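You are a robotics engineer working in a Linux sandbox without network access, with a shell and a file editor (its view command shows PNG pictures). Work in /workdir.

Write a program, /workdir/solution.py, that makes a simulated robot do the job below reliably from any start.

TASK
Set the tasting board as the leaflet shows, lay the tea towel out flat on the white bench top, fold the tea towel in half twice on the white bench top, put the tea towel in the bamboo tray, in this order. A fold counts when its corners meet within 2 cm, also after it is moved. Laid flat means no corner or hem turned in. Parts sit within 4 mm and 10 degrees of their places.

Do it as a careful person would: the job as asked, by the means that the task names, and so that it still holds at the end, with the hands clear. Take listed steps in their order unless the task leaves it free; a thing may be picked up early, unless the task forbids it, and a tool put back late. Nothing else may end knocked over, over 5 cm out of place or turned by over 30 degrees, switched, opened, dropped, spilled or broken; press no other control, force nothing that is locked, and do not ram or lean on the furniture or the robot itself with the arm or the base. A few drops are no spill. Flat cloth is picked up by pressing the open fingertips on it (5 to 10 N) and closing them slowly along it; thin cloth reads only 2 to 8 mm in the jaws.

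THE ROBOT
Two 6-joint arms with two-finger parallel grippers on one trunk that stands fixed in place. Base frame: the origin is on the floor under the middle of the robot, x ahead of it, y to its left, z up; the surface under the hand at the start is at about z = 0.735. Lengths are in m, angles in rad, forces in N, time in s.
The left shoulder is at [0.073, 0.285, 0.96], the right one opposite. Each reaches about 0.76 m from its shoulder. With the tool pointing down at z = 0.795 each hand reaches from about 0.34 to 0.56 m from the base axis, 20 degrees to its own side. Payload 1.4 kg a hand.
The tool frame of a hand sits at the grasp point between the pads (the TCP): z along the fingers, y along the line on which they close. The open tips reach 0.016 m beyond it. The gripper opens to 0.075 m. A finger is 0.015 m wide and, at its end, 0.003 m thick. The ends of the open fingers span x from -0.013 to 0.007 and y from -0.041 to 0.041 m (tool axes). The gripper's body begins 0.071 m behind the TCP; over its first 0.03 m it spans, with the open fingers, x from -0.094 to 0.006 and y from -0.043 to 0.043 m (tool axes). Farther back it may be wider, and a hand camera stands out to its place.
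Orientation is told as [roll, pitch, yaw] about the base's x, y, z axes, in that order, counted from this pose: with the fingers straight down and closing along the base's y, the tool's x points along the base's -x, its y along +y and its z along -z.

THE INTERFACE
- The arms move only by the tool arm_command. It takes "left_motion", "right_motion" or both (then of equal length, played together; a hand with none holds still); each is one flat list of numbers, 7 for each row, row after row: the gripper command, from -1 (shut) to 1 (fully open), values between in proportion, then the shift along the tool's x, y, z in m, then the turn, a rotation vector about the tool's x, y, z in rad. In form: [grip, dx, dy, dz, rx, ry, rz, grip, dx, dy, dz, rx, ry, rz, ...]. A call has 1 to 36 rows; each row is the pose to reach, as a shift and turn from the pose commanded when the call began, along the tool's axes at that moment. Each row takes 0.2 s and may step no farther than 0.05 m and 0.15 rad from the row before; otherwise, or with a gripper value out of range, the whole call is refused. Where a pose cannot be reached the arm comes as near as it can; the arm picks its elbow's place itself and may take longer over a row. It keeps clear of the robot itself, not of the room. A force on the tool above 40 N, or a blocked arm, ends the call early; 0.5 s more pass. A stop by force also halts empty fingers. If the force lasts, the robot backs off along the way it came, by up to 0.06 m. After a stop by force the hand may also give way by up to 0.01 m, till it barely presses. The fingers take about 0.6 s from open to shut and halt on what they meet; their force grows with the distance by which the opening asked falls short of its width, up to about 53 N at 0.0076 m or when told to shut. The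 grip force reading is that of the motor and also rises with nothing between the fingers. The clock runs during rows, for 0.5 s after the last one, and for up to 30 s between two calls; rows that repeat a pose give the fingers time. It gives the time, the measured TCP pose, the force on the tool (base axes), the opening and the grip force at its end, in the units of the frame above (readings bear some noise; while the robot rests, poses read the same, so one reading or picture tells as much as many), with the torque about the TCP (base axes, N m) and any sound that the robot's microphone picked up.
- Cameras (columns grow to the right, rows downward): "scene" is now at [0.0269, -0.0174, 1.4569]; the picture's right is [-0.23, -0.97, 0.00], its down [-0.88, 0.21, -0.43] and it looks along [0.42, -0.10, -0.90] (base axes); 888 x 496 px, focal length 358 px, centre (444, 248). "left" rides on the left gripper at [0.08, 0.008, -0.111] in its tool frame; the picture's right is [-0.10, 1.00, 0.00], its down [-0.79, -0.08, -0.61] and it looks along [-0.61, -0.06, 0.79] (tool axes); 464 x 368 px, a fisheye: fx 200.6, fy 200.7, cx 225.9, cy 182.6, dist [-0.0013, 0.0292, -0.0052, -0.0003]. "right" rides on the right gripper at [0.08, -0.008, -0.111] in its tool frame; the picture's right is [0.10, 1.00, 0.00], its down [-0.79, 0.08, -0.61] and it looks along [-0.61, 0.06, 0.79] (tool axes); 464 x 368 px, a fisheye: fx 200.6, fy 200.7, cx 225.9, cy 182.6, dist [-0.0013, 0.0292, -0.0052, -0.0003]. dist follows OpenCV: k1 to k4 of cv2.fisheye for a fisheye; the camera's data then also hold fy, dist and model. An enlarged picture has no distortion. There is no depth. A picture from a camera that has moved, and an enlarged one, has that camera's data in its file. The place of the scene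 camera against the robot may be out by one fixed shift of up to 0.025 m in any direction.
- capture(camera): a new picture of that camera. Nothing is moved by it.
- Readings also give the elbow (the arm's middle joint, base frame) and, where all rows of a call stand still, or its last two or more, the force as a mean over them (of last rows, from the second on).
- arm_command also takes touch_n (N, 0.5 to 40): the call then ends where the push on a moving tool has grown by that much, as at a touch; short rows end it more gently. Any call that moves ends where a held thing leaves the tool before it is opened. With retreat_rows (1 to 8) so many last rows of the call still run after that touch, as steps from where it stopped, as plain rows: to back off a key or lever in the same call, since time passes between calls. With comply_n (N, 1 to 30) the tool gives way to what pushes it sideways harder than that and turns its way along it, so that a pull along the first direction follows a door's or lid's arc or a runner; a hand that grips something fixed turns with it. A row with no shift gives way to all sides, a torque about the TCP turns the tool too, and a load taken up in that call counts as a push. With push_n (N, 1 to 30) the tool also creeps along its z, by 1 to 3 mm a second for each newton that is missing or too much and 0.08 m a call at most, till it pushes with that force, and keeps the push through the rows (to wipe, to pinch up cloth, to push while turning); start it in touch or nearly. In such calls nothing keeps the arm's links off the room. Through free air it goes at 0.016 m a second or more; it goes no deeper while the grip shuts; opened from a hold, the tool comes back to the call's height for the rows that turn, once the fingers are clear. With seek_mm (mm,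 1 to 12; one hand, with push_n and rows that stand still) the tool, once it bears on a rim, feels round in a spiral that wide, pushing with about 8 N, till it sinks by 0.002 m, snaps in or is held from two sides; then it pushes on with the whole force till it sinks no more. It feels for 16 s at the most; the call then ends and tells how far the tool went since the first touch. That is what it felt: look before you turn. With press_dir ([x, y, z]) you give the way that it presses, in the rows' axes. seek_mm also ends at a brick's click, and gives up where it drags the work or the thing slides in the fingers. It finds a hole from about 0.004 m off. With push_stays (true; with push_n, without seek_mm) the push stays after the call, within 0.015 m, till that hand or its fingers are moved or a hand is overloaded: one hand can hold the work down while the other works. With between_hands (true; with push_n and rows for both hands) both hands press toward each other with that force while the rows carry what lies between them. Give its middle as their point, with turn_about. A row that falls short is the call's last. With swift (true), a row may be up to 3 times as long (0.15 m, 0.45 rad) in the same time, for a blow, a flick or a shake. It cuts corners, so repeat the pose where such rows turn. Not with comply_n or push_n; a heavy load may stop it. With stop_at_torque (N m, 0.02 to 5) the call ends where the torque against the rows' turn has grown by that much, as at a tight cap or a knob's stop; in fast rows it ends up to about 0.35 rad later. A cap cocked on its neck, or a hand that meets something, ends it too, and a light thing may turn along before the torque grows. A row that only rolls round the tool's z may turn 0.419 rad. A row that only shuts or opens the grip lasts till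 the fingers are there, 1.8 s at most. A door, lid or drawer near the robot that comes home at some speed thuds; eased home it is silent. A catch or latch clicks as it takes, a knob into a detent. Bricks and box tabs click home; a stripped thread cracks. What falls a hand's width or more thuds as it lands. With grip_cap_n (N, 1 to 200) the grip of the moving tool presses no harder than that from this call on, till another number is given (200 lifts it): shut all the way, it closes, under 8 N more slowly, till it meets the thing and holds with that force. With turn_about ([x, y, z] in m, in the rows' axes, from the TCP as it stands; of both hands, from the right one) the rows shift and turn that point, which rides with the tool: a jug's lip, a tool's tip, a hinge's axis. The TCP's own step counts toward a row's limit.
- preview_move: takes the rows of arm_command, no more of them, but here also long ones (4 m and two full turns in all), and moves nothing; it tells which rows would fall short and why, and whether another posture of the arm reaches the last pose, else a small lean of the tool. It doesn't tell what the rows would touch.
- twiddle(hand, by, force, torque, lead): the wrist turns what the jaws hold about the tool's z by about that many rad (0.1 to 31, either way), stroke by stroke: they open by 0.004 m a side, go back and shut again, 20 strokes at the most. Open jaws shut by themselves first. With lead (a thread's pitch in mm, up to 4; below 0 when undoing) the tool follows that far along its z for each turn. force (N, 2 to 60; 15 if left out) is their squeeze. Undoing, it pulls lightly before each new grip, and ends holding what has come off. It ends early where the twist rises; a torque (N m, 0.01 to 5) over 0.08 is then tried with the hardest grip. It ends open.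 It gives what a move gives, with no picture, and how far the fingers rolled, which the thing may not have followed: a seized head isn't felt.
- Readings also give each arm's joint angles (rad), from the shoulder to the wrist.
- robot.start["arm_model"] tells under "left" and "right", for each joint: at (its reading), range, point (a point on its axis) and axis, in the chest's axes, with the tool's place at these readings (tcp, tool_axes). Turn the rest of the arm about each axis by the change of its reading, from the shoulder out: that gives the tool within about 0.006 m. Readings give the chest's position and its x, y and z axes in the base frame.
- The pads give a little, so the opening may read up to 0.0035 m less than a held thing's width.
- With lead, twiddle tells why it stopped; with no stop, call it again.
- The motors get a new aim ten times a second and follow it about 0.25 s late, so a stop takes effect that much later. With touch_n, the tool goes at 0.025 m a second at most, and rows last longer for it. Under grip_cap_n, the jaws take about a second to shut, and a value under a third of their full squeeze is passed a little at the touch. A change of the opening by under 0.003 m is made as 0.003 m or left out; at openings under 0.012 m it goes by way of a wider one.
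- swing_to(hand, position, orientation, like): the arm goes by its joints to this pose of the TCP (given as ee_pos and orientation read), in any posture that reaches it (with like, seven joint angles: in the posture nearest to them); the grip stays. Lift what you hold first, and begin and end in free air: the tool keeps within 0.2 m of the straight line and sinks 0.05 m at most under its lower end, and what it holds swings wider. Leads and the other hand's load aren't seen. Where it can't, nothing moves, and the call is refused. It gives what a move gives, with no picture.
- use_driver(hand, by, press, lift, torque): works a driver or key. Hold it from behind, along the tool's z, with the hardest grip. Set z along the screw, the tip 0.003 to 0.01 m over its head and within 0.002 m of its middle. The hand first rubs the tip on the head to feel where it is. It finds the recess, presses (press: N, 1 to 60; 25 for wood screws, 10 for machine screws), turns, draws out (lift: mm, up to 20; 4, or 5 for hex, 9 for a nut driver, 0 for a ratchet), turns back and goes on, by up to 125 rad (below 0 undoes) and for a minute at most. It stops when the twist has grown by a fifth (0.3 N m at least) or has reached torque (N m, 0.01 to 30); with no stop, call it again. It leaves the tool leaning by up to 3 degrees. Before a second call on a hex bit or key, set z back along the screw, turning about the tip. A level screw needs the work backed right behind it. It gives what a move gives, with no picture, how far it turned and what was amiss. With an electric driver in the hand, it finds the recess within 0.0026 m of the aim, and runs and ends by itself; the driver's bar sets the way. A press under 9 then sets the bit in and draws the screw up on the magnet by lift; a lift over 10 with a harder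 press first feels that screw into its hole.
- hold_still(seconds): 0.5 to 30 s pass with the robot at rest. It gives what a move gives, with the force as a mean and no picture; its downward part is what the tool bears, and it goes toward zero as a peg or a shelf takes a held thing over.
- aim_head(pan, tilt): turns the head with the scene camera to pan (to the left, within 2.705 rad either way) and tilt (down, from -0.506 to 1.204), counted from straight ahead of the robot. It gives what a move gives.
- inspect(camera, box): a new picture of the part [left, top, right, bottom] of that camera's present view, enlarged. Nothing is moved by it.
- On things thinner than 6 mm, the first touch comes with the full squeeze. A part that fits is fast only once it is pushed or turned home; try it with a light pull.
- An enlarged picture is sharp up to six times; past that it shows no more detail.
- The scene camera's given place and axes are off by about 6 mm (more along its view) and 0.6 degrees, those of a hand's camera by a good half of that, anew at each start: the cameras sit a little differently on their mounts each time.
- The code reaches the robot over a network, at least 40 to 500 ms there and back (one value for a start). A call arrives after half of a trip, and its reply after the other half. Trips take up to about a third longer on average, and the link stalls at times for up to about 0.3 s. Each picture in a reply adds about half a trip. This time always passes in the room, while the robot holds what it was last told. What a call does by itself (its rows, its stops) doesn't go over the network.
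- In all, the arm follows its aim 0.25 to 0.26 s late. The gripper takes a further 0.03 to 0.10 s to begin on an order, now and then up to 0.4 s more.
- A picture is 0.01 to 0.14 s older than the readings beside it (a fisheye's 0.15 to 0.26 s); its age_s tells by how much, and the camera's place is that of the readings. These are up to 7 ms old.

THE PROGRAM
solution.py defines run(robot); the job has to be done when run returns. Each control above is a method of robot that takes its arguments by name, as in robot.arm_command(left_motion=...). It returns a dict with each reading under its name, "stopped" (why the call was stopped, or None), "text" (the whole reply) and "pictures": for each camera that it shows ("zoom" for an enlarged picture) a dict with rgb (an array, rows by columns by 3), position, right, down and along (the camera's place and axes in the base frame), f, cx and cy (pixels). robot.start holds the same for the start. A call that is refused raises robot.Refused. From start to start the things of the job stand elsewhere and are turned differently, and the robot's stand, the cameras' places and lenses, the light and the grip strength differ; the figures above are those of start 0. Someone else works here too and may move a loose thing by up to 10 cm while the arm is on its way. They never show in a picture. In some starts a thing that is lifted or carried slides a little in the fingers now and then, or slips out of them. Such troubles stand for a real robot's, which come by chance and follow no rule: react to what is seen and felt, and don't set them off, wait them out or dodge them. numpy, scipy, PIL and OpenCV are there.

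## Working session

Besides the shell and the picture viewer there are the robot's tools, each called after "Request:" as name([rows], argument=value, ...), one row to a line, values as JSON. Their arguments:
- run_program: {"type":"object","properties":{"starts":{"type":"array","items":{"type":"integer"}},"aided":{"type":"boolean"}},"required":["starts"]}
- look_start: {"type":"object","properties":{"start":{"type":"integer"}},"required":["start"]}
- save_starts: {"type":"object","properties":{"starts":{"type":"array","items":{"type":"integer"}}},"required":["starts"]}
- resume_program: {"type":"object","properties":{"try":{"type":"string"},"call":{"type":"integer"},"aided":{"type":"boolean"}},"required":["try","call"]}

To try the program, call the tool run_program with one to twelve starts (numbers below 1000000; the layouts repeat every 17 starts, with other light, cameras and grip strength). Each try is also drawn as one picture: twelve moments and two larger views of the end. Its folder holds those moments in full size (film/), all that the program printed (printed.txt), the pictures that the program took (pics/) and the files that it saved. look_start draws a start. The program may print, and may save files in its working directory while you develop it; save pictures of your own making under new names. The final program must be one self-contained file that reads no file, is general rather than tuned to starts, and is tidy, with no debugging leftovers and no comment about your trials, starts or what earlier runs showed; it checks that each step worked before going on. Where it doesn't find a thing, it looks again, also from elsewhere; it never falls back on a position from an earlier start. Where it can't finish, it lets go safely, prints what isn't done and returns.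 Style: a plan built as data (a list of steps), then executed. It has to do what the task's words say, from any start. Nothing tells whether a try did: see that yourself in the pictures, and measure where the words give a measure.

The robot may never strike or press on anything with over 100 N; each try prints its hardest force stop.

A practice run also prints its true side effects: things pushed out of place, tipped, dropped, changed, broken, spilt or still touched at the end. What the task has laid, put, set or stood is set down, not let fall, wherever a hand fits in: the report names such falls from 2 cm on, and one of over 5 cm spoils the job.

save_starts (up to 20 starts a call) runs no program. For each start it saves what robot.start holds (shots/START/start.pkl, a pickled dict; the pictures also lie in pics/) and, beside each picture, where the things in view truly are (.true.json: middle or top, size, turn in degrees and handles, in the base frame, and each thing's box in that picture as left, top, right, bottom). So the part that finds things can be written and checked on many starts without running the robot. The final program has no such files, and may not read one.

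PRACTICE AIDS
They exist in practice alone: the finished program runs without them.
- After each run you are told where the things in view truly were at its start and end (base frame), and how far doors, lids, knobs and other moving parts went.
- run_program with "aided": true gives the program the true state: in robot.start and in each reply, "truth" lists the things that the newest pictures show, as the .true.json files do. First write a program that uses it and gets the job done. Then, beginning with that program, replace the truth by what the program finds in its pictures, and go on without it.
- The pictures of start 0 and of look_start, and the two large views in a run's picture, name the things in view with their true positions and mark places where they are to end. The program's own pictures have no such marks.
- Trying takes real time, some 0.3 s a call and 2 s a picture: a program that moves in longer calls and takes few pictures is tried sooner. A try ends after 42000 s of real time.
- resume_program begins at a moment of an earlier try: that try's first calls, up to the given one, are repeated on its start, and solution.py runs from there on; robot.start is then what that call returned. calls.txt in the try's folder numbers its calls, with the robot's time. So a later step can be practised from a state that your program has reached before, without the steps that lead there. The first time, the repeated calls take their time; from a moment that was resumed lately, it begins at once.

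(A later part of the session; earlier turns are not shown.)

```bash
cd /workdir; cat src/i_hands.py; cat src/z_plan.py
```

```text
# ---------------------------------------------------------------- holding cloth

LAYER = 0.0018  # what a pinched layer reads in the jaws
BACK = 0.006  # how far a pinch goes back inward as it is set down
SLIP = 1.05  # how much farther the fingers turn than the towel that they press on
TAUT = 0.008  # how far a hand that walks out to a corner leads its fingers, so that it pushes no wrinkle in
LOWEST_VIEW = 0.055  # a camera nearer to the bench than this sees the towel too nearly edge-on
MOST_STRAY = 0.022  # a sighting that puts a hand farther than this from its usual offset is mistaken
HOLDING_BALLS = hand_balls(0.02)
CLOTH_LEANS = (0.0, 0.12, 0.25, 0.38, 0.5, 0.62, 0.72, 0.8)
MORE_DIP = (0.0, -0.04, 0.03)  # for the first, second and third try at a pinch

# A place to pinch: the spot between the open fingertips, the way from the inner finger to the outer one, the opening,
# what a turn from the best way costs, how much farther inward the hand stands when it is shut, the angle by which the
# outer finger is the lower one, the opening at which the fingers stop pressing, and the range of layers for a good hold.
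Nip = namedtuple("Nip", "spot way opening cost slide dip gathered bite", defaults=(0.0, 0.0, 0.0, 0.0, (0.35, np.inf)))
Pinch = namedtuple("Pinch", "ease nip tool")


def tips_at(point, R):
    """The tool's pose with the lowest edge of its fingertips at a point."""
    return Pose(np.asarray(point, float) - tips_of(Pose(np.zeros(3), R)), R)


def tips_of(pose):
    return pose([0.0065 * np.clip(-4 * pose.R[2, 0], -1, 1), 0, TIP])


def when_shut(nip, tool):
    return tool.shifted(at(-nip.slide * nip.way, 0))


def pinch_options(job, room, hand, nips):
    """The ways for a hand to pinch at one of these nips, the best first."""
    balls, options = hand_balls(nips[0].opening), []
    for nip, half, lean in itertools.product(nips, (0, np.pi), CLOTH_LEANS):
        yaw, dip = wrap(bearing(nip.way) + np.pi / 2 + half), nip.dip + (nip.dip > 0) * MORE_DIP[job.misses[hand] % 3]
        tool = tips_at(at(nip.spot, BENCH_Z + 0.001), rot(at(dip * across(nip.way), 0)) @ tool_axes(yaw, lean))
        reach = min(job.rig.slack(hand, tool), job.rig.slack(hand, when_shut(nip, tool)) if nip.slide else np.inf)
        reach = min(reach, job.rig.slack(hand, tool.shifted(0.05 * UP)) + 0.15) / 0.6 if reach > 0 else 0.0
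        clear = room.gap(tool, balls) / 0.012 if reach > 0 else 0.0
        if clear > 0.1:
            cost = 0.4 * lean ** 2 + nip.cost + 0.12 * abs(wrap(yaw - facing_out(hand, nip.spot)))
            cost += sum(0.3 for who, tried in job.failed
                        if who == hand and norm(tried.p - tool.p) < 0.015 and norm(rotvec(tried.R.T @ tool.R)) < 0.2)
            options.append(Pinch(min(reach, clear, 1.0) - cost, nip, tool))
    return sorted(options, key=lambda option: -option.ease)


def plan_pinches(job, nips, tray_open=False, spare=0.0):
    """The best pinches among these nips (by hand) that leave the arms room for each other; None if there are none."""
    if not all(nips.values()):
        return None
    room, balls = Room(job.blocks(tray_open=tray_open)), hand_balls(0.05)
    options = [pinch_options(job, room, hand, each)[:24] for hand, each in nips.items()]
    best = (-np.inf, None)
    for choice in sorted(itertools.product(*options), key=lambda pinches: -sum(each.ease for each in pinches)):
        ease, pinches = sum(each.ease for each in choice), dict(zip(nips, choice))
        if ease <= best[0]:
            break
        gap = 1.0 if len(choice) == 1 else job.rig.gap({hand: each.tool for hand, each in pinches.items()}, balls) - spare
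        if 0.004 < gap < 1 and choice[0].nip.slide:
            gap = min(gap, job.rig.gap({hand: when_shut(each.nip, each.tool) for hand, each in pinches.items()},
                                       HOLDING_BALLS))
        if gap > 0.004:
            best = max(best, (ease - 30 * max(0.025 - gap, 0), pinches), key=lambda option: option[0])
    return best[1]


def ease_of(pinches):
    return min(each.ease for each in pinches.values()) if pinches else -9.0


def can_pinch(job, pinches):
    """Whether the robot would bring the hands to these pinches and let them press."""
    return job.rig.can_go({hand: job.way_to(hand, each.tool) + [each.tool.shifted(by * UP) for by in (0.04, 0.0, -0.02)]
                           for hand, each in pinches.items()})


def checked_pinches(job, nips, **options):
    """The best pinches among these nips that the robot would make; None if there are none."""
    for _ in range(4):
        pinches = plan_pinches(job, nips, **options)
        if not pinches or can_pinch(job, pinches):
            return pinches
        alone = [hand for hand, each in pinches.items() if not can_pinch(job, {hand: each})]
        job.failed += [(hand, pinches[hand].tool) for hand in alone or pinches]
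    return None


def easiest_pinch(job, nips, **options):
    """The best pinch among these nips for either hand, with the other one out of the way; None if there is none."""
    hands = sorted(SIDES, key=lambda hand: -ease_of(plan_pinches(job, {hand: nips}, **options)))
    for hand in hands:
        job.park([OTHER[hand]])
        pinches = checked_pinches(job, {hand: nips}, **options)
        if pinches:
            return pinches
    return None


def camera_height(tool):
    return tool([0.08, 0, -0.111])[2] - BENCH_Z


def lies_low(job, cloth):
    """Whether the towel is folded or nearly spread out, and not in a heap."""
    return bool(job.folds) or cloth.area > 0.7 * TOWEL_SIDE ** 2


def sight_cloth(job, hand, cloth, spot, shift, tilt=0.0):
    """Sets a hand right by the towel's outline round a spot, as both cameras see it; a flat towel also tells its tilt."""
    if camera_height(job.rig.pose(hand)) < LOWEST_VIEW:
        return
    reach, tilt = (0.32, tilt) if lies_low(job, cloth) else (0.08, 0.0)
    view, edge, known = job.hand_view(hand), cloth.edge_near(spot, reach), upright(at(spot, cloth.chart.z))
    hidden = job.finger_mask(hand, view) + opened((view.light < 0.3) & ~is_cloth(view), 2)
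    fit = fit_pose([view], lambda eye, _: [edge], known, [*shift, tilt, tilt, 0.015], [0.014, 0.009, 0.005, 0.003],
                   [hidden], near=0.002)
    dbg("cloth seen", hand, (fit.pose.p - known.p) * 1e3, np.degrees(rotvec(fit.pose.R)), fit.share)
    if fit.share > 0.45 and norm((job.stray(hand) + known.p - fit.pose.p)[:2]) < MOST_STRAY:
        job.rig.register(hand, [view], fit.pose, known)
        job.twists[hand] += [job.rig.twist[hand]] * (tilt > 0)
        job.rig.twist[hand] = np.median(job.twists[hand], 0)


def find_fingertip(view, clouds, expected):
    """How far a fingertip stands from where it is thought to be in a picture from above, and how well it shows.

    The hand is given as clouds of points round its parts, that finger first."""
    tip = clouds[0][:4].mean(0)
    chart = Chart(tip, 0.05, 0.0005, tip[2])
    finger, hand = (chart.draw(view, view.covered(parts, 0)) > 0.5 for parts in (clouds[:1], clouds))
    near = norm(chart.points - tip) < 0.016
    inside, around = finger & near, ~hand & near
    if not inside.any() or around.sum() < 0.42 * near.sum():
        return np.zeros(3), 0.0
    brightest = min(np.percentile(chart.draw(view, view.light)[finger], 40) + 0.22, 0.6)
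    dark = chart.draw(view, (view.teal < 0.78 * np.percentile(view.teal, 90)) & (view.light < brightest) & ~is_wood(view))
    score = cv2.filter2D(dark, -1, inside / inside.sum() - around / around.sum())
    stray = norm((chart.points - tip - expected)[..., :2]) / MOST_STRAY
    column, row = cv2.minMaxLoc(score - 0.3 * stray ** 2)[3]
    return at(chart.place([column, row]) - tip[:2], 0), score[row, column] * (stray[row, column] < 1)


def sight_tips(job, hand):
    """Sets a hand right by its nearer fingertip as the scene camera sees it; False if that doesn't show."""
    rig, tool = job.rig, job.rig.pose(hand)
    fingers = [tool(cloud) for cloud in finger_clouds(rig.width(hand) - 0.002)]  # the rim mirrors the towel
    finger = min(fingers, key=lambda each: norm(each[0] - job.scene.pose.p))
    body = tool(list(itertools.product((-0.094, 0.006), (-0.043, 0.043), (-0.071, -0.1))))
    view = rig.zoom("scene", job.scene, finger[0] + 0.06 * np.concatenate([np.eye(3), -np.eye(3)]))
    shift, score = find_fingertip(view, [finger, body], -job.stray(hand))
    dbg("tip seen", hand, shift * 1e3, score, (job.stray(hand) + shift) * 1e3)
    if score > 0.7:
        rig.offset[hand] = rig.offset[hand] + shift
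    return score > 0.7


def sight_close(job, hand, cloth, spot, height_slack):
    """Sets a hand right that is close over the towel."""
    if not (lies_low(job, cloth) and sight_tips(job, hand)):
        sight_cloth(job, hand, cloth, spot, [0.005, 0.005, height_slack])


def push_on(rig, ways, **options):
    """Moves hands through poses, going on where the robot stops because cloth has left the fingers."""
    for _ in range(4):
        try:
            return rig.move(ways, **options)
        except Stopped as stop:
            if "left the" not in str(stop):
                raise
        hand, way = next(iter(ways.items()))
        passed = np.argmin([norm(pose.p - rig.pose(hand).p) for pose in way])
        ways = {hand: way[min(passed + 1, len(way) - 1):] for hand, way in ways.items()}
        options["pace"] = np.min(options.get("pace", 0.03))
    raise Trouble("the cloth keeps catching on the fingers")


def sweep(rig, shifts, opening, rows):
    """Opens or shuts fingers that press on the cloth while the hands shift along it."""
    starts, done = {hand: (rig.reading(hand), rig.lead(hand), rig.opening[hand]) for hand in shifts}, 0
    for _ in range(4):
        try:
            return rig.play(rig.spaced({
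                hand: [(rig.ahead(hand, pose.shifted(share * at(shifts[hand], 0)), lead), width + share * (opening - width))
                       for share in np.arange(done + 1, rows + 1) / rows] for hand, (pose, lead, width) in starts.items()}))
        except Stopped as stop:
            if "left the" not in str(stop):
                raise
        share = min((rig.width(hand) - width) / (opening - width or 1.0) for hand, (_, _, width) in starts.items())
        done = int(np.clip(share * rows, done, rows - 1))
    raise Trouble("the cloth keeps catching on the fingers")


def come_over(job, cloth, pinches):
    """Brings hands over their pinches, and sets them right by the towel."""
    rig = job.rig
    opening = max(each.nip.opening for each in pinches.values())
    for hand in pinches:
        rig.offset[hand] = rig.offset[hand] - job.stray(hand)
    job.come_to({hand: drawn_in(rig, hand, each.tool.shifted(max(0.035, 0.095 - camera_height(each.tool)) * UP), 0.05)
                 for hand, each in pinches.items()}, opening)
    for hand, each in pinches.items():
        if each.nip.opening < opening:
            rig.grip([hand], each.nip.opening)
        sight_cloth(job, hand, cloth, each.nip.spot, [0.007, 0.007, 0.003], 0.01)


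def press_on(job, cloth, pinches, force, within, layers=1):
    """Sets the fingertips down on the towel by eye, within so much of their spots, and presses."""
    rig = job.rig
    come_over(job, cloth, pinches)
    push_on(rig, {hand: [each.tool.shifted(0.018 * UP)] for hand, each in pinches.items()}, pace=0.012)
    for hand, each in pinches.items():
        spot, tool, bias = each.nip.spot, each.tool.shifted(0.001 * (layers - 1) * UP), np.zeros(3)
        for more in (2, 1, 0):
            for _ in range(4):
                rig.settle(hand, tool.shifted(bias + (0.006 + 0.002 * layers) * UP))
                sight_close(job, hand, cloth, spot, 0.002)
                dbg("hover", hand, (rig.pose(hand).p - tool.p - bias) * 1e3)
                if norm((rig.pose(hand).p - tool.p - bias)[:2]) < within:
                    break
            rig.settle(hand, rig.pose(hand).at_height(tool.p[2]), sink=True, press=force)
            sunk = tool.p[2] - rig.pose(hand).p[2]
            if rig.state[hand + "_contact_force"][2] > 4:
                rig.offset[hand] = rig.offset[hand] + sunk * UP
            sight_close(job, hand, cloth, spot, 0.0005)
            miss = at(rig.pose(hand).p - tool.p, 0)
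            dbg("pressed", hand, sunk * 1e3, (rig.pose(hand).p - tool.p) * 1e3, rig.state[hand + "_contact_force"])
            if not more or abs(miss[:2] @ each.nip.way) < 1.2 * within and norm(miss) < 2 * within:
                break
            bias = bias - 0.5 * miss
            push_on(rig, {hand: [rig.pose(hand).shifted(0.008 * UP)]})
    dbg("TRUE", "pressed")


def pinch(job, cloth, pinches, force, within, layers=1):
    """Presses the open fingertips on the towel, shuts them along it and lifts them a little."""
    rig = job.rig
    job.failed += [(hand, each.tool) for hand, each in pinches.items()]
    press_on(job, cloth, pinches, force, within, layers)
    slides = {hand: each.nip.slide * each.nip.way for hand, each in pinches.items()}
    job.outer = {hand: np.sign(each.tool.R[:2, 1] @ each.nip.way) for hand, each in pinches.items() if each.nip.slide}
    gathered = min(each.nip.gathered for each in pinches.values())
    sweep(rig, {hand: -slide for hand, slide in slides.items()}, gathered, 12)
    if gathered:
        dbg("TRUE", "gathered", [job.hand_view(h) and 0 for h in pinches])
        push_on(rig, {hand: [rig.pose(hand)] for hand in pinches}, opening=0.0)
    rig.grip(pinches, 0.0, rows=2, grip_cap_n=200)
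    dbg("TRUE", "shut")
    for hand in pinches:
        job.misses[hand] = (job.misses[hand] + 1) * (rig.width(hand) < 0.35 * LAYER)
    if not all(each.nip.bite[0] < rig.width(hand) / LAYER < each.nip.bite[1] for hand, each in pinches.items()):
        if gathered:
            push_on(rig, {hand: [rig.pose(hand)] for hand in pinches}, press=0.6 * force)
        sweep(rig, {hand: 1.2 * slide for hand, slide in slides.items()},
              max(each.nip.opening for each in pinches.values()), 8)
        dbg("TRUE", "undone")
        lift_off(job, pinches)
        raise Trouble("the fingers didn't get a good hold of the towel")
    job.turned_over = False
    for hand in pinches:
        job.offsets[hand].append(rig.offset[hand])
    haul(job, {hand: [rig.pose(hand).shifted(0.015 * UP)] for hand in pinches}, pace=0.008)
    dbg("TRUE", "lifted")
    del job.failed[-len(pinches):]


def haul(job, ways, **options):
    """Moves hands that hold the towel, and checks that they still do."""
    push_on(job.rig, ways, **options)
    if min(job.rig.width(hand) for hand in ways) < 0.35 * LAYER:
        raise Trouble("the fingers don't hold the towel")


HOLDING_TRIALS = sorted((abs(tilt) + 2 * abs(turn), tilt, turn)
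                        for tilt in np.arange(-4, 12) * 0.12 for turn in np.arange(-5, 6) * 0.25)


def holding_at(job, room, hand, point, R):
    """The strain and the pose of a hand with its fingertips at a point and axes as like R as the arm can have them."""
    now, out, best = job.rig.pose(hand), facing_out(hand, point), (np.inf, None)
    axis, rolled = -at(across(heading(out)), 0), wrap(tool_yaw(now) - facing_out(hand, now.p))
    rolled += wrap(tool_yaw(Pose(point, R)) - out - rolled)
    too_far = rolled - np.clip(rolled, -2.2, 2.2)  # the wrist can't roll on round the back
    for cost, tilt, turn in HOLDING_TRIALS:
        if cost >= best[0]:
            break
        pose = tips_at(point, rot(axis * tilt) @ rot(UP * (turn - too_far)) @ R)
        cost += 3 * max(0.5 - job.rig.slack(hand, pose), 0)
        if cost < best[0]:
            low = (pose(HOLDING_BALLS[:, :3])[:, 2] - HOLDING_BALLS[:, 3])[HOLDING_BALLS[:, 2] < -0.04].min()
            cost += 150 * (max(0.012 - room.gap(pose, HOLDING_BALLS), 0) + max(BENCH_Z + 0.014 - low, 0))
            best = min(best, (cost, pose), key=lambda option: option[0])
    return best[0] + 2 * abs(too_far), best[1]


def along(job, points, axes):
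    """Ways (by hand) for fingertips that go through points, with axes like these."""
    room = Room(job.blocks(tray_open=True))
    return {hand: [holding_at(job, room, hand, point, axes[hand])[1] for point in points[hand]] for hand in points}


def release(job, slides, opening):
    """Opens the fingers as they slide on, and lifts them clear."""
    rig = job.rig
    push_on(rig, {hand: [rig.pose(hand).shifted(at(slide, 0))] for hand, slide in slides.items()},
            opening=opening, pace=0.008)
    rig.grip(slides, opening, rows=2)
    dbg("TRUE", "opened")
    lift_off(job, slides)


def lift_off(job, hands, opening=None):
    rig, job.outer = job.rig, {}
    up = {hand: job.over(hand, rig.pose(hand), rig.pose(hand).p[2] + 0.05, 0.02) for hand in hands}
    push_on(rig, {hand: [up[hand], aside] for hand, aside in job.parted(up).items()}, opening=opening, pace=0.015)


def free_stroke(job, hand, shift, opening):
    """As much of a level shift as a hand has room and reach for."""
    room, balls, pose = Room(job.blocks(tray_open=True)), hand_balls(opening), job.rig.pose(hand)
    return next((by for by in np.linspace(at(shift, 0), 0, 12)
                 if room.gap(pose.shifted(by), balls) > 0.004 and job.rig.slack(hand, pose.shifted(by)) > 0), np.zeros(3))


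def smooth_out(job, hands, opening, onward):
    """Undoes the pinches: presses them on the bench and opens the fingers as they stroke outward and draw the towel on."""
    rig = job.rig
    outward = {hand: job.outer[hand] * unit(rig.pose(hand).R[:2, 1]) for hand in hands}
    down = {hand: rig.pose(hand).shifted(at(-BACK * way, BENCH_Z + 0.001 - tips_of(rig.pose(hand))[2]))
            for hand, way in outward.items()}
    rig.move({hand: [pose] for hand, pose in down.items()}, pace=0.007, then_press=5.0)
    dbg("TRUE", "down")
    sweep(rig, {hand: free_stroke(job, hand, (opening / 2 + BACK + 0.004) * way + onward, opening)
                for hand, way in outward.items()}, opening, 8)
    dbg("TRUE", "opened")
    lift_off(job, outward)


def upper_side(pose):
    """The way from the lower finger of a tilted hand to the upper one."""
    return pose.R[:, 1] * np.clip(pose.R[2, 1] / 0.2, -1, 1)


def slip_out(job, hands, steps, opening):
    """Lifts the upper finger of tilted hands off the towel and draws the lower one out from under it, by these steps."""
    rig = job.rig
    push_on(rig, {hand: [rig.pose(hand).shifted(upper_side(rig.pose(hand)) * opening / 2)] for hand in hands},
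            opening=opening, pace=0.004)
    rig.grip(hands, opening, rows=3)
    dbg("TRUE", "opened")
    poses = {hand: rig.pose(hand) for hand in hands}
    push_on(rig, along(job, {hand: tips_of(pose) + np.array(steps) for hand, pose in poses.items()},
                       {hand: pose.R for hand, pose in poses.items()}), pace=0.01)
    dbg("TRUE", "out")
    lift_off(job, hands, 1.5 * opening)


def sliding_way(tool, middle, shift, turn):
    """The poses that shift a tool, then turn it about the towel's middle; both at once would tip it onto one finger."""
    shares = ((0.5, 0.0), (1.0, 0.0), (1.0, 0.25), (1.0, 0.5), (1.0, 0.75), (1.0, 1.0))
    return [upright(at(middle + moved * shift, 0), turned * SLIP * turn) @ tool.shifted(at(-middle, 0))
            for moved, turned in shares]


def slide_towel(job, cloth, layers, turn, goal):
    """Presses the open fingertips on the towel's middle, slides that to a goal and turns it; or by half, if need be."""
    rig, room, balls, box = job.rig, Room(job.blocks(tray_open=True)), hand_balls(FULL_OPENING), cloth.box()
    middle, long = cloth.core(0.03), np.argmax(sides_of(box))
    nips = [Nip(middle, heading(bearing(box[long - 3] - box[long]) + angle), FULL_OPENING, 0.3 * abs(angle))
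            for angle in np.arange(-1, 3) * np.pi / 4]
    options = []
    for hand in SIDES:
        for each, share in itertools.product(pinch_options(job, room, hand, nips), (1.0, 0.5)):
            way = sliding_way(each.tool, middle, share * (goal - cloth.middle), share * turn)
            ease = min(min(rig.slack(hand, pose) / 0.6, room.gap(pose, balls) / 0.012) for pose in way)
            options.append((min(ease, 1.0) + each.ease + 3 * share if ease > 0 else -np.inf, hand, each, way, share * turn))
    ease, hand, each, way, turn = max(options, key=lambda option: option[0], default=[-np.inf] * 5)
    if ease == -np.inf:
        raise Trouble("the towel's middle is out of reach")
    dbg("slide", hand, ease, turn, middle, way[-1].p, tool_yaw(each.tool))
    press_on(job, cloth, {hand: each}, 7.0, 0.012, layers)
    for poses, force in ((way[:2], 6.0), (way[2:], 12.0)):
        push_on(rig, {hand: [pose.at_height(rig.pose(hand).p[2]) for pose in poses]}, pace=0.01, turn=0.08, press=force)
        dbg("TRUE", "slid", rig.state[hand + "_contact_force"], rig.state[hand + "_moment"])
    lift_off(job, [hand])
    job.folds, job.turned_over = [heading(bearing(way) + turn) for way in job.folds], False


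def walk_fingers(job, hand, level, tip, way, stances):
    """Takes a hand that presses on the towel through stances on the way out to a corner's tip.

    A stance is the hand's dip from its level axes, which it takes first, and how far the two fingers are from the tip."""
    rig = job.rig
    for (_, *before), (dip, *after) in zip(stances, stances[1:]):
        for inner, outer in (before, after):
            middle = at(tip - ((inner + outer) / 2 - TAUT) * way, tips_of(rig.pose(hand))[2])
            push_on(rig, {hand: [tips_at(middle, rot(at(dip * across(way), 0)) @ level)]},
                    opening=inner - outer, pace=0.004, turn=0.05, press=9.0)
        dbg("TRUE", "stance", inner, outer, 1e3 * ((tip - tips_of(rig.pose(hand))[:2]) @ way - (inner + outer) / 2))
# ---------------------------------------------------------------- the plan

def get_ready(job):
    job.turn_head()
    job.survey()


def finish(job):
    job.park()


def let_go_safely(job):
    """Sets down what the hands hold and lifts them clear."""
    rig = job.rig
    shut = [hand for hand in SIDES if hand not in job.held and rig.opening[hand] < 0.001]
    if job.place and shut:
        put_cloth_down(job, shut)
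    for hand in SIDES:
        if hand in job.held and rig.width(hand) > job.held[hand].kind.width - 0.008:
            kind, held = job.held[hand]
            now = rig.pose(hand) @ held
            spots = [p for p in free_spots(job, kind) if rig.slack(hand, tool_for(job, hand, Pose(p, now.R))) > 0.3]
            spot = min(spots, key=lambda p: norm(p - now.p), default=at(now.p, BENCH_Z))
            stand_on_bench(job, hand, upright(spot, now.yaw))
        job.held.pop(hand, None)
        if rig.pose(hand).p[2] < 0.885:
            rig.grip([hand], min(max(rig.width(hand) + 0.01, rig.opening[hand]), FULL_OPENING))
            rig.move({hand: job.rising(hand)})


# A step is tried so many times. Where it finds the work before it undone, the plan goes back to the step named by redo.
Step = namedtuple("Step", "name action arguments tries redo", defaults=((), 3, None))
SPREAD = "lay the towel out flat"
SET_BOARD = [Step(f"put the {seat.name} in its place", place_part, (seat,), 8) for seat in SEATS]
PLAN = [
    Step("look the bench over", get_ready),
    *SET_BOARD,
    Step(SPREAD, spread, tries=40),
    Step("pull the towel square", pull_square, redo=SPREAD),
    Step("fold the towel in half", fold_once, redo=SPREAD),
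    Step("press the crease flat", press_crease, redo=SPREAD),
    Step("iron the corners", iron_corners, redo=SPREAD),
    Step("turn the towel lengthwise", turn_lengthwise, redo=SPREAD),
    Step("fold the towel in half again", fold_again, redo=SPREAD),
    Step("iron the top corner", iron_corners, redo=SPREAD),
    Step("check that the corners meet", check_corners, redo=SPREAD),
    Step("turn the towel to the tray", turn_to_tray, redo=SPREAD),
    Step("put the towel in the tray", put_in_tray, tries=4, redo=SPREAD),
    Step("check the towel in the tray", check_tray, redo=SPREAD),
    Step("check the board", check_board),
    *SET_BOARD,
    Step("take the hands clear", finish),
]
FRESH_STARTS = 16
MISHAPS = (Trouble, LookupError, ValueError, cv2.error)  # a picture that shows too little can leave nothing to reckon with


def carry_out(job, step):
    for _ in range(step.tries):
        try:
            step.action(job, *step.arguments)
            return True
        except MISHAPS as trouble:
            dbg("BUG" if not isinstance(trouble, Trouble) else "", "" if isinstance(trouble, Trouble) else _tb.format_exc())
            print(f"{step.name}: {trouble}")
            for _ in range(3):
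                with contextlib.suppress(*MISHAPS):
                    let_go_safely(job)
                    break
            if isinstance(trouble, Undone):
                break
            if isinstance(trouble, Unseen):
                job.turn_head()
    return False


def run(robot):
    job, names = Job(robot), [step.name for step in PLAN]
    number, fresh_starts = 0, FRESH_STARTS
    while number < len(PLAN):
        step = PLAN[number]
        dbg("STEP", step.name)
        if carry_out(job, step):
            number += 1
        elif step.redo and fresh_starts and job.has_time():
            number, fresh_starts = names.index(step.redo), fresh_starts - 1
        else:
            with contextlib.suppress(*MISHAPS):
                finish(job)
            print("Not done:", "; ".join(dict.fromkeys(names[names.index(step.redo) if step.redo else number:])))
            return
    print("Done.")
```

```bash
cd /workdir; cat src/b_arm.py; cat dev/build.py; cat dev/e5.py; echo ------; cat dev/e6.py; echo -----; cat dev/variants.py | head -80
```

```text
# ---------------------------------------------------------------- the arms

SIDES = {"left": 1.0, "right": -1.0}
OTHER = {"left": "right", "right": "left"}
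JOINT_LOW = np.array([-2.583, -1.536, 0.035, -1.536, 0.035, -2.059])
JOINT_HIGH = np.array([3.019, 2.059, 3.054, 1.536, 3.107, 2.059])
JOINT_STIFFNESS = np.array([80.0, 80.0, 80.0, 10.0, 10.0, 10.0])
JOINT_DRAG = np.array([0.004, 0.013, 0.011, 0.007, 0.006, 0.006])  # how far friction holds a joint back
UPPER_ARM, FOREARM, FOREARM_BEND = 0.264, math.hypot(0.06, 0.245), math.atan2(0.06, 0.245)
FULL_OPENING, TIP = 0.075, 0.016
FALLS_SHORT = re.compile(r"(left|right) hand out of reach.*?row (\d+).*?short by ([\d.]+) m(?: and ([\d.]+) rad)?")
# Balls (x, y, z, radius) in the tool's axes that the robot keeps off its own body.
HULL = np.array([[0.083, 0, -0.135, 0.019], [-0.011, 0.039, -0.045, 0.03], [-0.011, -0.039, -0.045, 0.03],
                 [-0.07, 0.017, -0.079, 0.05], [-0.07, -0.017, -0.079, 0.05], [-0.044, 0, -0.168, 0.059]])


def shoulder(hand):
    return np.array([0.06, 0.3 * SIDES[hand], 0.96])


def joints_for(hand, pose):
    """The elbow-up joint angles for a pose of the tool; out of reach, those of the stretched arm."""
    side, x, z = SIDES[hand], pose.R[:, 0], pose.R[:, 2]
    wrist = pose.p - 0.1664 * z - 0.044 * x - shoulder(hand)
    swing = bearing(wrist)
    c, s = math.cos(swing), math.sin(swing)
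    pitch = math.atan2(z[0] * c + z[1] * s, z[2]) % (2 * math.pi)
    out = wrist[0] * c + wrist[1] * s - 0.074 * math.sin(pitch) - 0.02
    up = wrist[2] - 0.074 * math.cos(pitch)
    cosine = (out * out + up * up - UPPER_ARM ** 2 - FOREARM ** 2) / (2 * UPPER_ARM * FOREARM)
    bend = math.acos(min(max(cosine, -1), 1))
    lift = math.atan2(out, up) - math.atan2(FOREARM * math.sin(bend), UPPER_ARM + FOREARM * math.cos(bend))
    elbow = bend + FOREARM_BEND
    axis = np.array([c * math.cos(pitch), s * math.cos(pitch), -math.sin(pitch)])
    return np.array([-side * swing, lift, elbow, wrap(pitch - lift - elbow),
                     math.acos(min(max(side * (z[0] * s - z[1] * c), -1), 1)),
                     side * math.atan2(axis @ pose.R[:, 1], axis @ x)])


def slack(hand, pose):
    """How easily an arm takes a pose: 0 at the end of its reach or of a joint's range, 1 and more with ease."""
    q = joints_for(hand, pose)
    spare = (UPPER_ARM + FOREARM) * (1 - math.cos((q[2] - FOREARM_BEND) / 2))
    return min((q - JOINT_LOW).min() / 0.2, (JOINT_HIGH - q).min() / 0.2, (spare - 0.004) / 0.03)


def body_gap(hand, pose):
    """How far a hand is from where the robot would stop it short of its base or the arm's mount."""
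    points = pose(HULL[:, :3])
    outside = np.abs(points - [0, 0, 0.5]) - [0.16, 0.43, 0.372]
    base = norm(np.maximum(outside, 0)) + np.minimum(outside.max(-1), 0)
    mount = np.hypot(norm((points - shoulder(hand))[:, :2]), np.maximum(points[:, 2] - 1.0, 0)) - 0.059
    return (np.minimum(base, mount) - HULL[:, 3]).min()


def arm_at(hand, q):
    """The tool's pose, the joints' places and the joints' axes at these angles."""
    s = SIDES[hand]
    points = np.array([[0.06, 0.3 * s, 0.92], [0.08, 0.3 * s, 0.96], [0.08, 0.3 * s, 1.224], [0.02, 0.3 * s, 1.469],
                       [0.02, 0.3 * s, 1.543], [0.02, 0.3 * s, 1.543], [0.064, 0.1336 * s, 1.543]])
    axes = np.array([[0, 0, -s], [0, 1, 0], [0, 1, 0], [0, 1, 0], [-s, 0, 0], [0, 1, 0]])
    R = np.array([[1, 0, 0], [0, 0, -s], [0, s, 0]])
    for j in range(6):
        turn = rot(axes[j] * q[j])
        points[j + 1:] = (points[j + 1:] - points[j]) @ turn.T + points[j]
        axes[j + 1:] = axes[j + 1:] @ turn.T
        R = turn @ R
    return Pose(points[6], R), points[:6], axes


def wrist_axes(hand, pose):
    """The directions about which the wrist's three joints turn the tool."""
    z = pose.R[:, 2]
    pitch = at(across(heading(bearing(pose([-0.044, 0, -0.1664]) - shoulder(hand)))), 0)
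    return np.array([pitch, unit(np.cross(pitch, z)), z])


def wind_up(hand, q, force):
    """The joints' extra lead that makes the tool press with this force."""
    tool, points, axes = arm_at(hand, q)
    return np.cross(axes, tool.p - points) @ force / JOINT_STIFFNESS


def rows_between(a, b, pace, turn):
    return max(1, math.ceil(norm(b.p - a.p) / pace), math.ceil(norm(rotvec(a.R.T @ b.R)) / turn))


class Stopped(Trouble):
    """The robot ended a move early."""


class Rig:
    """The robot, with moves that make up for the friction in its soft joints and for its readings' errors.

    Poses are as the scene camera has the room; readings and aims are as the robot has them."""

    def __init__(self, robot):
        self.robot = robot
        self.state = dict(robot.start)
        self.aim = {hand: self.reading(hand) for hand in SIDES}
        self.opening = {hand: self.width(hand) for hand in SIDES}
        self.drag = {hand: np.zeros(6) for hand in SIDES}
        self.offset = {hand: np.zeros(3) for hand in SIDES}
        self.twist = {hand: np.zeros(3) for hand in SIDES}
        self.friction = {hand: JOINT_DRAG for hand in SIDES}
        self.unsure = set()  # the hands whose aims the robot may have changed
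        self.camera_shift = {camera: np.zeros(3) for camera in ("scene", *SIDES)}

    def call(self, tool, **arguments):
        try:
            reply = getattr(self.robot, tool)(**arguments)
        except self.robot.Refused as refusal:
            raise Trouble(f"{tool} was refused: {refusal}") from None
        self.state.update(reply)
        return reply

    def reading(self, hand):
        turn = Rotation.from_euler("xyz", self.state[hand + "_orientation"]).as_matrix()
        return Pose(np.array(self.state[hand + "_ee_pos"], float), turn @ TOOL_DOWN)

    def wrist_error(self, hand, reading):
        return rot(self.twist[hand] @ wrist_axes(hand, reading))

    def pose(self, hand):
        reading = self.reading(hand)
        return Pose(reading.p + self.offset[hand], self.wrist_error(hand, reading) @ reading.R)

    def as_read(self, hand, pose):
        reading = pose
        for _ in range(2):
            reading = Pose(pose.p - self.offset[hand], self.wrist_error(hand, reading).T @ pose.R)
        return reading

    def slack(self, hand, pose):
        pose = self.as_read(hand, pose)
        return min(slack(hand, pose), (body_gap(hand, pose) - 0.012) / 0.015)

    def gap(self, poses, balls):
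        """The room that the arms leave each other in these poses, truly and as the robot has them."""
        return min(arms_gap(poses, balls), arms_gap({hand: self.as_read(hand, poses[hand]) for hand in SIDES}, balls))

    def can_go(self, routes):
        """Whether the robot would take the hands through these poses together."""
        legs, motions = max(map(len, routes.values())), {}
        for hand, way in routes.items():
            poses = [way[min(leg, len(way) - 1)] for leg in np.unique(np.linspace(0, legs - 1, 36).round().astype(int))]
            turn, rows = np.zeros(3), []
            for step in (self.aim[hand].inverse() @ self.as_read(hand, pose) for pose in poses):
                short = rotvec(step.R)
                turn = min(short, short - 2 * np.pi * unit(short), key=lambda each: norm(each - turn))
                rows += [0.0, *step.p, *turn]
            motions[hand + "_motion"] = floats(rows)
        try:
            text = self.robot.preview_move(**motions)["text"]
            dbg("PREVIEW", text[:300] if "fall short" in text else "ok")
            return "fall short" not in text
        except self.robot.Refused:
            return True

    def width(self, hand):
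        return self.state[hand + "_gripper_width"]

    def elbow_up(self, hand):
        """Whether the arm stands in the posture that the moves here reckon with."""
        angles = np.delete(self.state[hand + "_joint angles"], 2)
        return np.abs(angles - joints_for(hand, self.reading(hand))).max() < 0.15

    def lead(self, hand):
        return joints_for(hand, self.aim[hand]) - joints_for(hand, self.reading(hand))

    def view(self, camera, picture, white=None):
        view = View(picture, white, self.camera_shift[camera])
        if camera in SIDES:
            view.pose = self.pose(camera) @ self.reading(camera).inverse() @ view.pose
        return view

    def look(self, camera):
        if camera in SIDES:
            self.call("hold_still", seconds=0.5)
        return self.view(camera, self.call("capture", camera=camera)["pictures"][camera])

    def zoom(self, camera, view, points):
        reply = self.call("inspect", camera=camera, box=view.box_round(points))
        return self.view(camera, reply["pictures"]["zoom"], view.white)

    def shift_camera(self, camera, views, by):
        """Corrects a camera's given place, for these views and from now on."""
        self.camera_shift[camera] = self.camera_shift[camera] + views[0].pose.R.T @ by
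        for view in views:
            view.pose = view.pose.shifted(by)

    def register(self, hand, views, seen, known):
        """Corrects a hand's pose and its camera's views so that a thing seen by it is where it is known to be."""
        change = known @ seen.inverse()
        tool, reading = change @ self.pose(hand), self.reading(hand)
        self.offset[hand] = tool.p - reading.p
        self.twist[hand] = np.linalg.solve(wrist_axes(hand, reading).T, rotvec(tool.R @ reading.R.T))
        for view in views:
            view.pose = change @ view.pose

    def swing(self, hand, pose):
        pose = self.as_read(hand, pose)
        angles = Rotation.from_matrix(pose.R @ TOOL_DOWN).as_euler("xyz")
        like = np.insert(joints_for(hand, pose), 2, 0.0)
        reply = self.call("swing_to", hand=hand, position=floats(pose.p), orientation=floats(angles), like=floats(like))
        self.aim[hand] = self.reading(hand) if reply["stopped"] else pose
        self.drag[hand] = np.clip(self.lead(hand), -JOINT_DRAG, JOINT_DRAG)
        if reply["stopped"]:
            raise Stopped(reply["stopped"])
        self.unsure.discard(hand)

    def play(self, rows, **options):
        """Sends rows of (aim, opening) to one hand or both; goes on past a row that the robot misses by a little."""
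        shortfalls = 0
        while any(rows.values()):
            motions = {}
            for hand in rows:
                steps = [(self.aim[hand].inverse() @ aim, opening) for aim, opening in rows[hand][:36]]
                motions[hand + "_motion"] = floats(
                    v for step, opening in steps
                    for v in (np.clip(2 * opening / FULL_OPENING - 1, -1, 1), *step.p, *rotvec(step.R)))
            reply = self.call("arm_command", **motions, **options)
            short = {hand: (int(row), float(by), float(angle or 0))
                     for hand, row, by, angle in FALLS_SHORT.findall(reply["text"])}
            count, shortfalls = min([len(steps)] + [row for row, _, _ in short.values()]), shortfalls + bool(short)
            failure = reply["stopped"] or next((f"the {hand} hand's way is out of reach"
                                                for hand, (_, by, angle) in short.items()
                                                if by > 0.012 or angle > 0.12 or shortfalls > 8), None)
            for hand in rows:
                before = rows[hand][count - 2][0] if count > 1 else self.aim[hand]
                aim, self.opening[hand] = rows[hand][count - 1]
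                if hand in short:
                    aim = aim.toward(before, min(short[hand][1] / max(norm(aim.p - before.p), 1e-4), 1.0))
                self.aim[hand] = self.reading(hand) if failure else aim
            if failure or short:
                self.unsure.update(rows)
            if failure:
                raise Stopped(failure)
            rows = self.spaced({hand: each[count:] for hand, each in rows.items()}, options.get("swift", False))

    def move(self, routes, opening=None, pace=0.03, turn=0.11, press=0.0, then_press=0.0):
        """Takes hands from where they are through poses; they may press down all the way, or at its end.

        The pace, in m a row, may be given for each leg."""
        legs = range(max(map(len, routes.values())))
        paces = np.broadcast_to(pace, len(legs))
        routes = {hand: [self.reading(hand)] + [self.as_read(hand, way[min(leg, len(way) - 1)]) for leg in legs]
                  for hand, way in routes.items()}
        counts = [max(rows_between(*way[leg:leg + 2], paces[leg], turn) for way in routes.values()) for leg in legs]
        rows = {}
        for hand, way in routes.items():
            poses = [way[leg].toward(way[leg + 1], (k + 1) / counts[leg]) for leg in legs for k in range(counts[leg])]
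            q, drag, aims = joints_for(hand, way[0]), self.drag[hand], []
            for pose in poses:
                last, q = q, joints_for(hand, pose)
                drag = np.clip(drag + 8 * (q - last), -JOINT_DRAG, JOINT_DRAG)
                aims.append(self.ahead(hand, pose, drag + wind_up(hand, q, -press * UP) if press else drag))
            if then_press:
                aims.append(self.ahead(hand, poses[-1], drag + wind_up(hand, q, -then_press * UP)))
            self.drag[hand] = drag
            goal = self.opening[hand] if opening is None else opening
            rows[hand] = list(zip(aims, np.linspace(self.opening[hand], goal, len(aims) + 1)[1:]))
        swift = bool(paces.max() > 0.05)
        self.play(self.spaced(rows, swift), **({"swift": True} if swift else {}))

    @staticmethod
    def ahead(hand, pose, lead):
        """The aim that lies ahead of a pose by these joint angles."""
        q = joints_for(hand, pose)
        return arm_at(hand, q + lead)[0] @ (arm_at(hand, q)[0].inverse() @ pose)

    def spaced(self, rows, swift=False):
        """The rows, with more put in where a step would be too long."""
        result, last = {hand: [] for hand in rows}, {hand: self.aim[hand] for hand in rows}
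        longest = np.array([0.049, 0.148]) * (3 if swift else 1)
        for row in zip(*rows.values()):
            count = max(rows_between(last[hand], aim, *longest) for hand, (aim, _) in zip(rows, row))
            for hand, (aim, opening) in zip(rows, row):
                result[hand] += [(last[hand].toward(aim, (k + 1) / count), opening) for k in range(count)]
                last[hand] = aim
        return result

    def settle(self, hand, pose, sink=False, press=0.0):
        """Backs a hand off and brings it down onto a pose close by; with sink, it only goes on down, and may press.

        Each joint turns the same way every time, so that its friction and play repeat."""
        pose = self.as_read(hand, pose)
        rise = joints_for(hand, pose.shifted(0.007 * UP)) - joints_for(hand, pose)
        way = np.where(rise < -1e-5, -1.0, 1.0)
        lead, back = -way * self.friction[hand], rise + 0.006 * way
        if sink:
            aims = [self.ahead(hand, self.reading(hand).toward(pose, share), lead) for share in (0.25, 0.5, 0.75, 1)]
            if press:
                aims.append(self.ahead(hand, pose, lead + wind_up(hand, joints_for(hand, pose), -press * UP)))
        else:
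            leads = [back + 1.5 * way * JOINT_DRAG] * 2 + [lead + share * back for share in (1, 0.6, 0.3, 0)]
            aims = [self.ahead(hand, pose, each) for each in leads]
        self.play(self.spaced({hand: [(aim, self.opening[hand]) for aim in aims]}))
        self.drag[hand] = -way * JOINT_DRAG
        if not sink:
            felt = np.clip(-way * self.lead(hand), -0.03, 0.045)
            self.friction[hand] = 0.35 * self.friction[hand] + 0.65 * felt

    def grip(self, hands, opening, rows=1, **options):
        self.play({hand: [(self.aim[hand], w) for w in np.linspace(self.opening[hand], opening, rows + 1)[1:]]
                   for hand in hands}, **options)
"""build.py [final | extra.py ...]: joins src/ into solution.py"""
import sys,glob,re
src='\n\n'.join(open(f).read() for f in sorted(glob.glob('/workdir/src/*.py')))
if sys.argv[1:]==['final']:
    src=re.sub(r'(?m)^ *(else:\n *)?dbg\(.*\n(?= *\S|\n)',lambda m:'',src) if False else src
    src=re.sub(r'(?m)^( *)else:\n\1    dbg\(.*\n(?!\1    )','',src)
    src=re.sub(r'(?m)^ *dbg\(.*\n','',src)
else:
    src+='\n\n'+open('/workdir/dev/hook.py').read()+''.join('\n\n'+open(f).read() for f in sys.argv[1:])
compile(src,'solution.py','exec')
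open('/workdir/solution.py','w').write(src); print(len(src.splitlines()),'lines')

import ast as _ast, collections as _c
_t=_ast.parse(''.join(open(f).read()+'\n' for f in sorted(__import__('glob').glob('/workdir/src/*.py'))))
_n=[x.name for x in _t.body if isinstance(x,(_ast.FunctionDef,_ast.ClassDef))]+[t.id for x in _t.body if isinstance(x,_ast.Assign) for T in x.targets for t in _ast.walk(T) if isinstance(t,_ast.Name)]
_d=[k for k,v in _c.Counter(_n).items() if v>1]
assert not _d,('DUPLICATE NAMES',_d)
from ed import *
edit('src/i_hands.py',('def lift_off(job, hands):','def lift_off(job, hands, opening=None):'),
('for hand, aside in job.parted(up).items()}, pace=0.015)','for hand, aside in job.parted(up).items()}, opening=opening, pace=0.015)'),
('''    dbg("TRUE", "out")
    lift_off(job, hands)''','''    dbg("TRUE", "out")
    lift_off(job, hands, 1.5 * opening)'''))
------
from ed import edit
edit('src/h_cloth.py',
('''        tips = np.array([*tips[norm(tips - corner) < 0.06], top[np.argmin(norm(top - corner))] + 0.004 * unit(corner - self.middle)])
        return norm(tips[:, None] - tips).max()''',
'''        topmost = top[np.argmin(norm(top - corner))] + 0.004 * unit(corner - self.middle)
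        tips = np.array([*tips[norm(tips - corner) < 0.045], topmost])
        return max(norm(tips[:, None] - tips).max(), 0.8 * self.misses([corner])[0])'''))
edit('src/k_folds.py',
('''    if max(corners_apart(job, cloth, quad), sides_of(cloth.box()).max() - TOWEL_SIDE / 2) > 0.78 * CORNERS_MEET and job.has_time():''',
'''    if corners_apart(job, cloth, quad) > 0.85 * CORNERS_MEET and job.has_time():'''),
('''EASED = (0.0025, 0.0, -0.002)  # for each try, how far a finger is eased off the bench as it slides under the towel''',
'''EASED = (0.0025, 0.0)  # for each try, how far a finger is eased off the bench as it slides under the towel'''),
('''EASED[job.misses[hand] % 3]''','''EASED[job.misses[hand]]'''),
('''    """Takes the folded towel by its last crease and draws it low over the rim into the tray."""
''','''    """Takes the folded towel by its last crease and draws it low over the rim into the tray.

    Where a finger doesn't get under the crease, the other one pins the towel while it gathers the crease up."""
'''),
('''    pinches = plan_pinches(job, {"left": [Nip(edge - 0.028 * out[:2], out[:2], 0.03)]}) if way @ out > 0.8 else None
''','''    if job.misses["left"] < len(EASED):
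        nip, depth = Nip(edge - 0.028 * out[:2], out[:2], 0.03), 0.005
    else:
        nip, depth = Nip(edge - 0.004 * out[:2], out[:2], 0.036, slide=0.018, dip=0.1), 0.016
    pinches = plan_pinches(job, {"left": [nip]}) if way @ out > 0.8 else None
'''),
('''    scoop(job, cloth, pinches, out)
    now,''','''    if nip.slide:
        pinch(job, cloth, pinches, 7.0, 0.003, 4)
    else:
        scoop(job, cloth, pinches, out)
    now,'''),
('''(TOWEL_SIDE / 4 - 0.005) * way[:2]''','''(TOWEL_SIDE / 4 - depth) * way[:2]'''))
edit('src/g_tea.py',
('''    leave_in_seat(job, grasp, seat)


def check_board''','''    job.failed.append((grasp.hand, holding(seat.kind, goal, grasp.put, grasp.lean)))
    leave_in_seat(job, grasp, seat)
    job.failed.pop()


def check_board'''))
-----
VARIANTS={('run',81):dict(limit=6000,spare=1200)}
```

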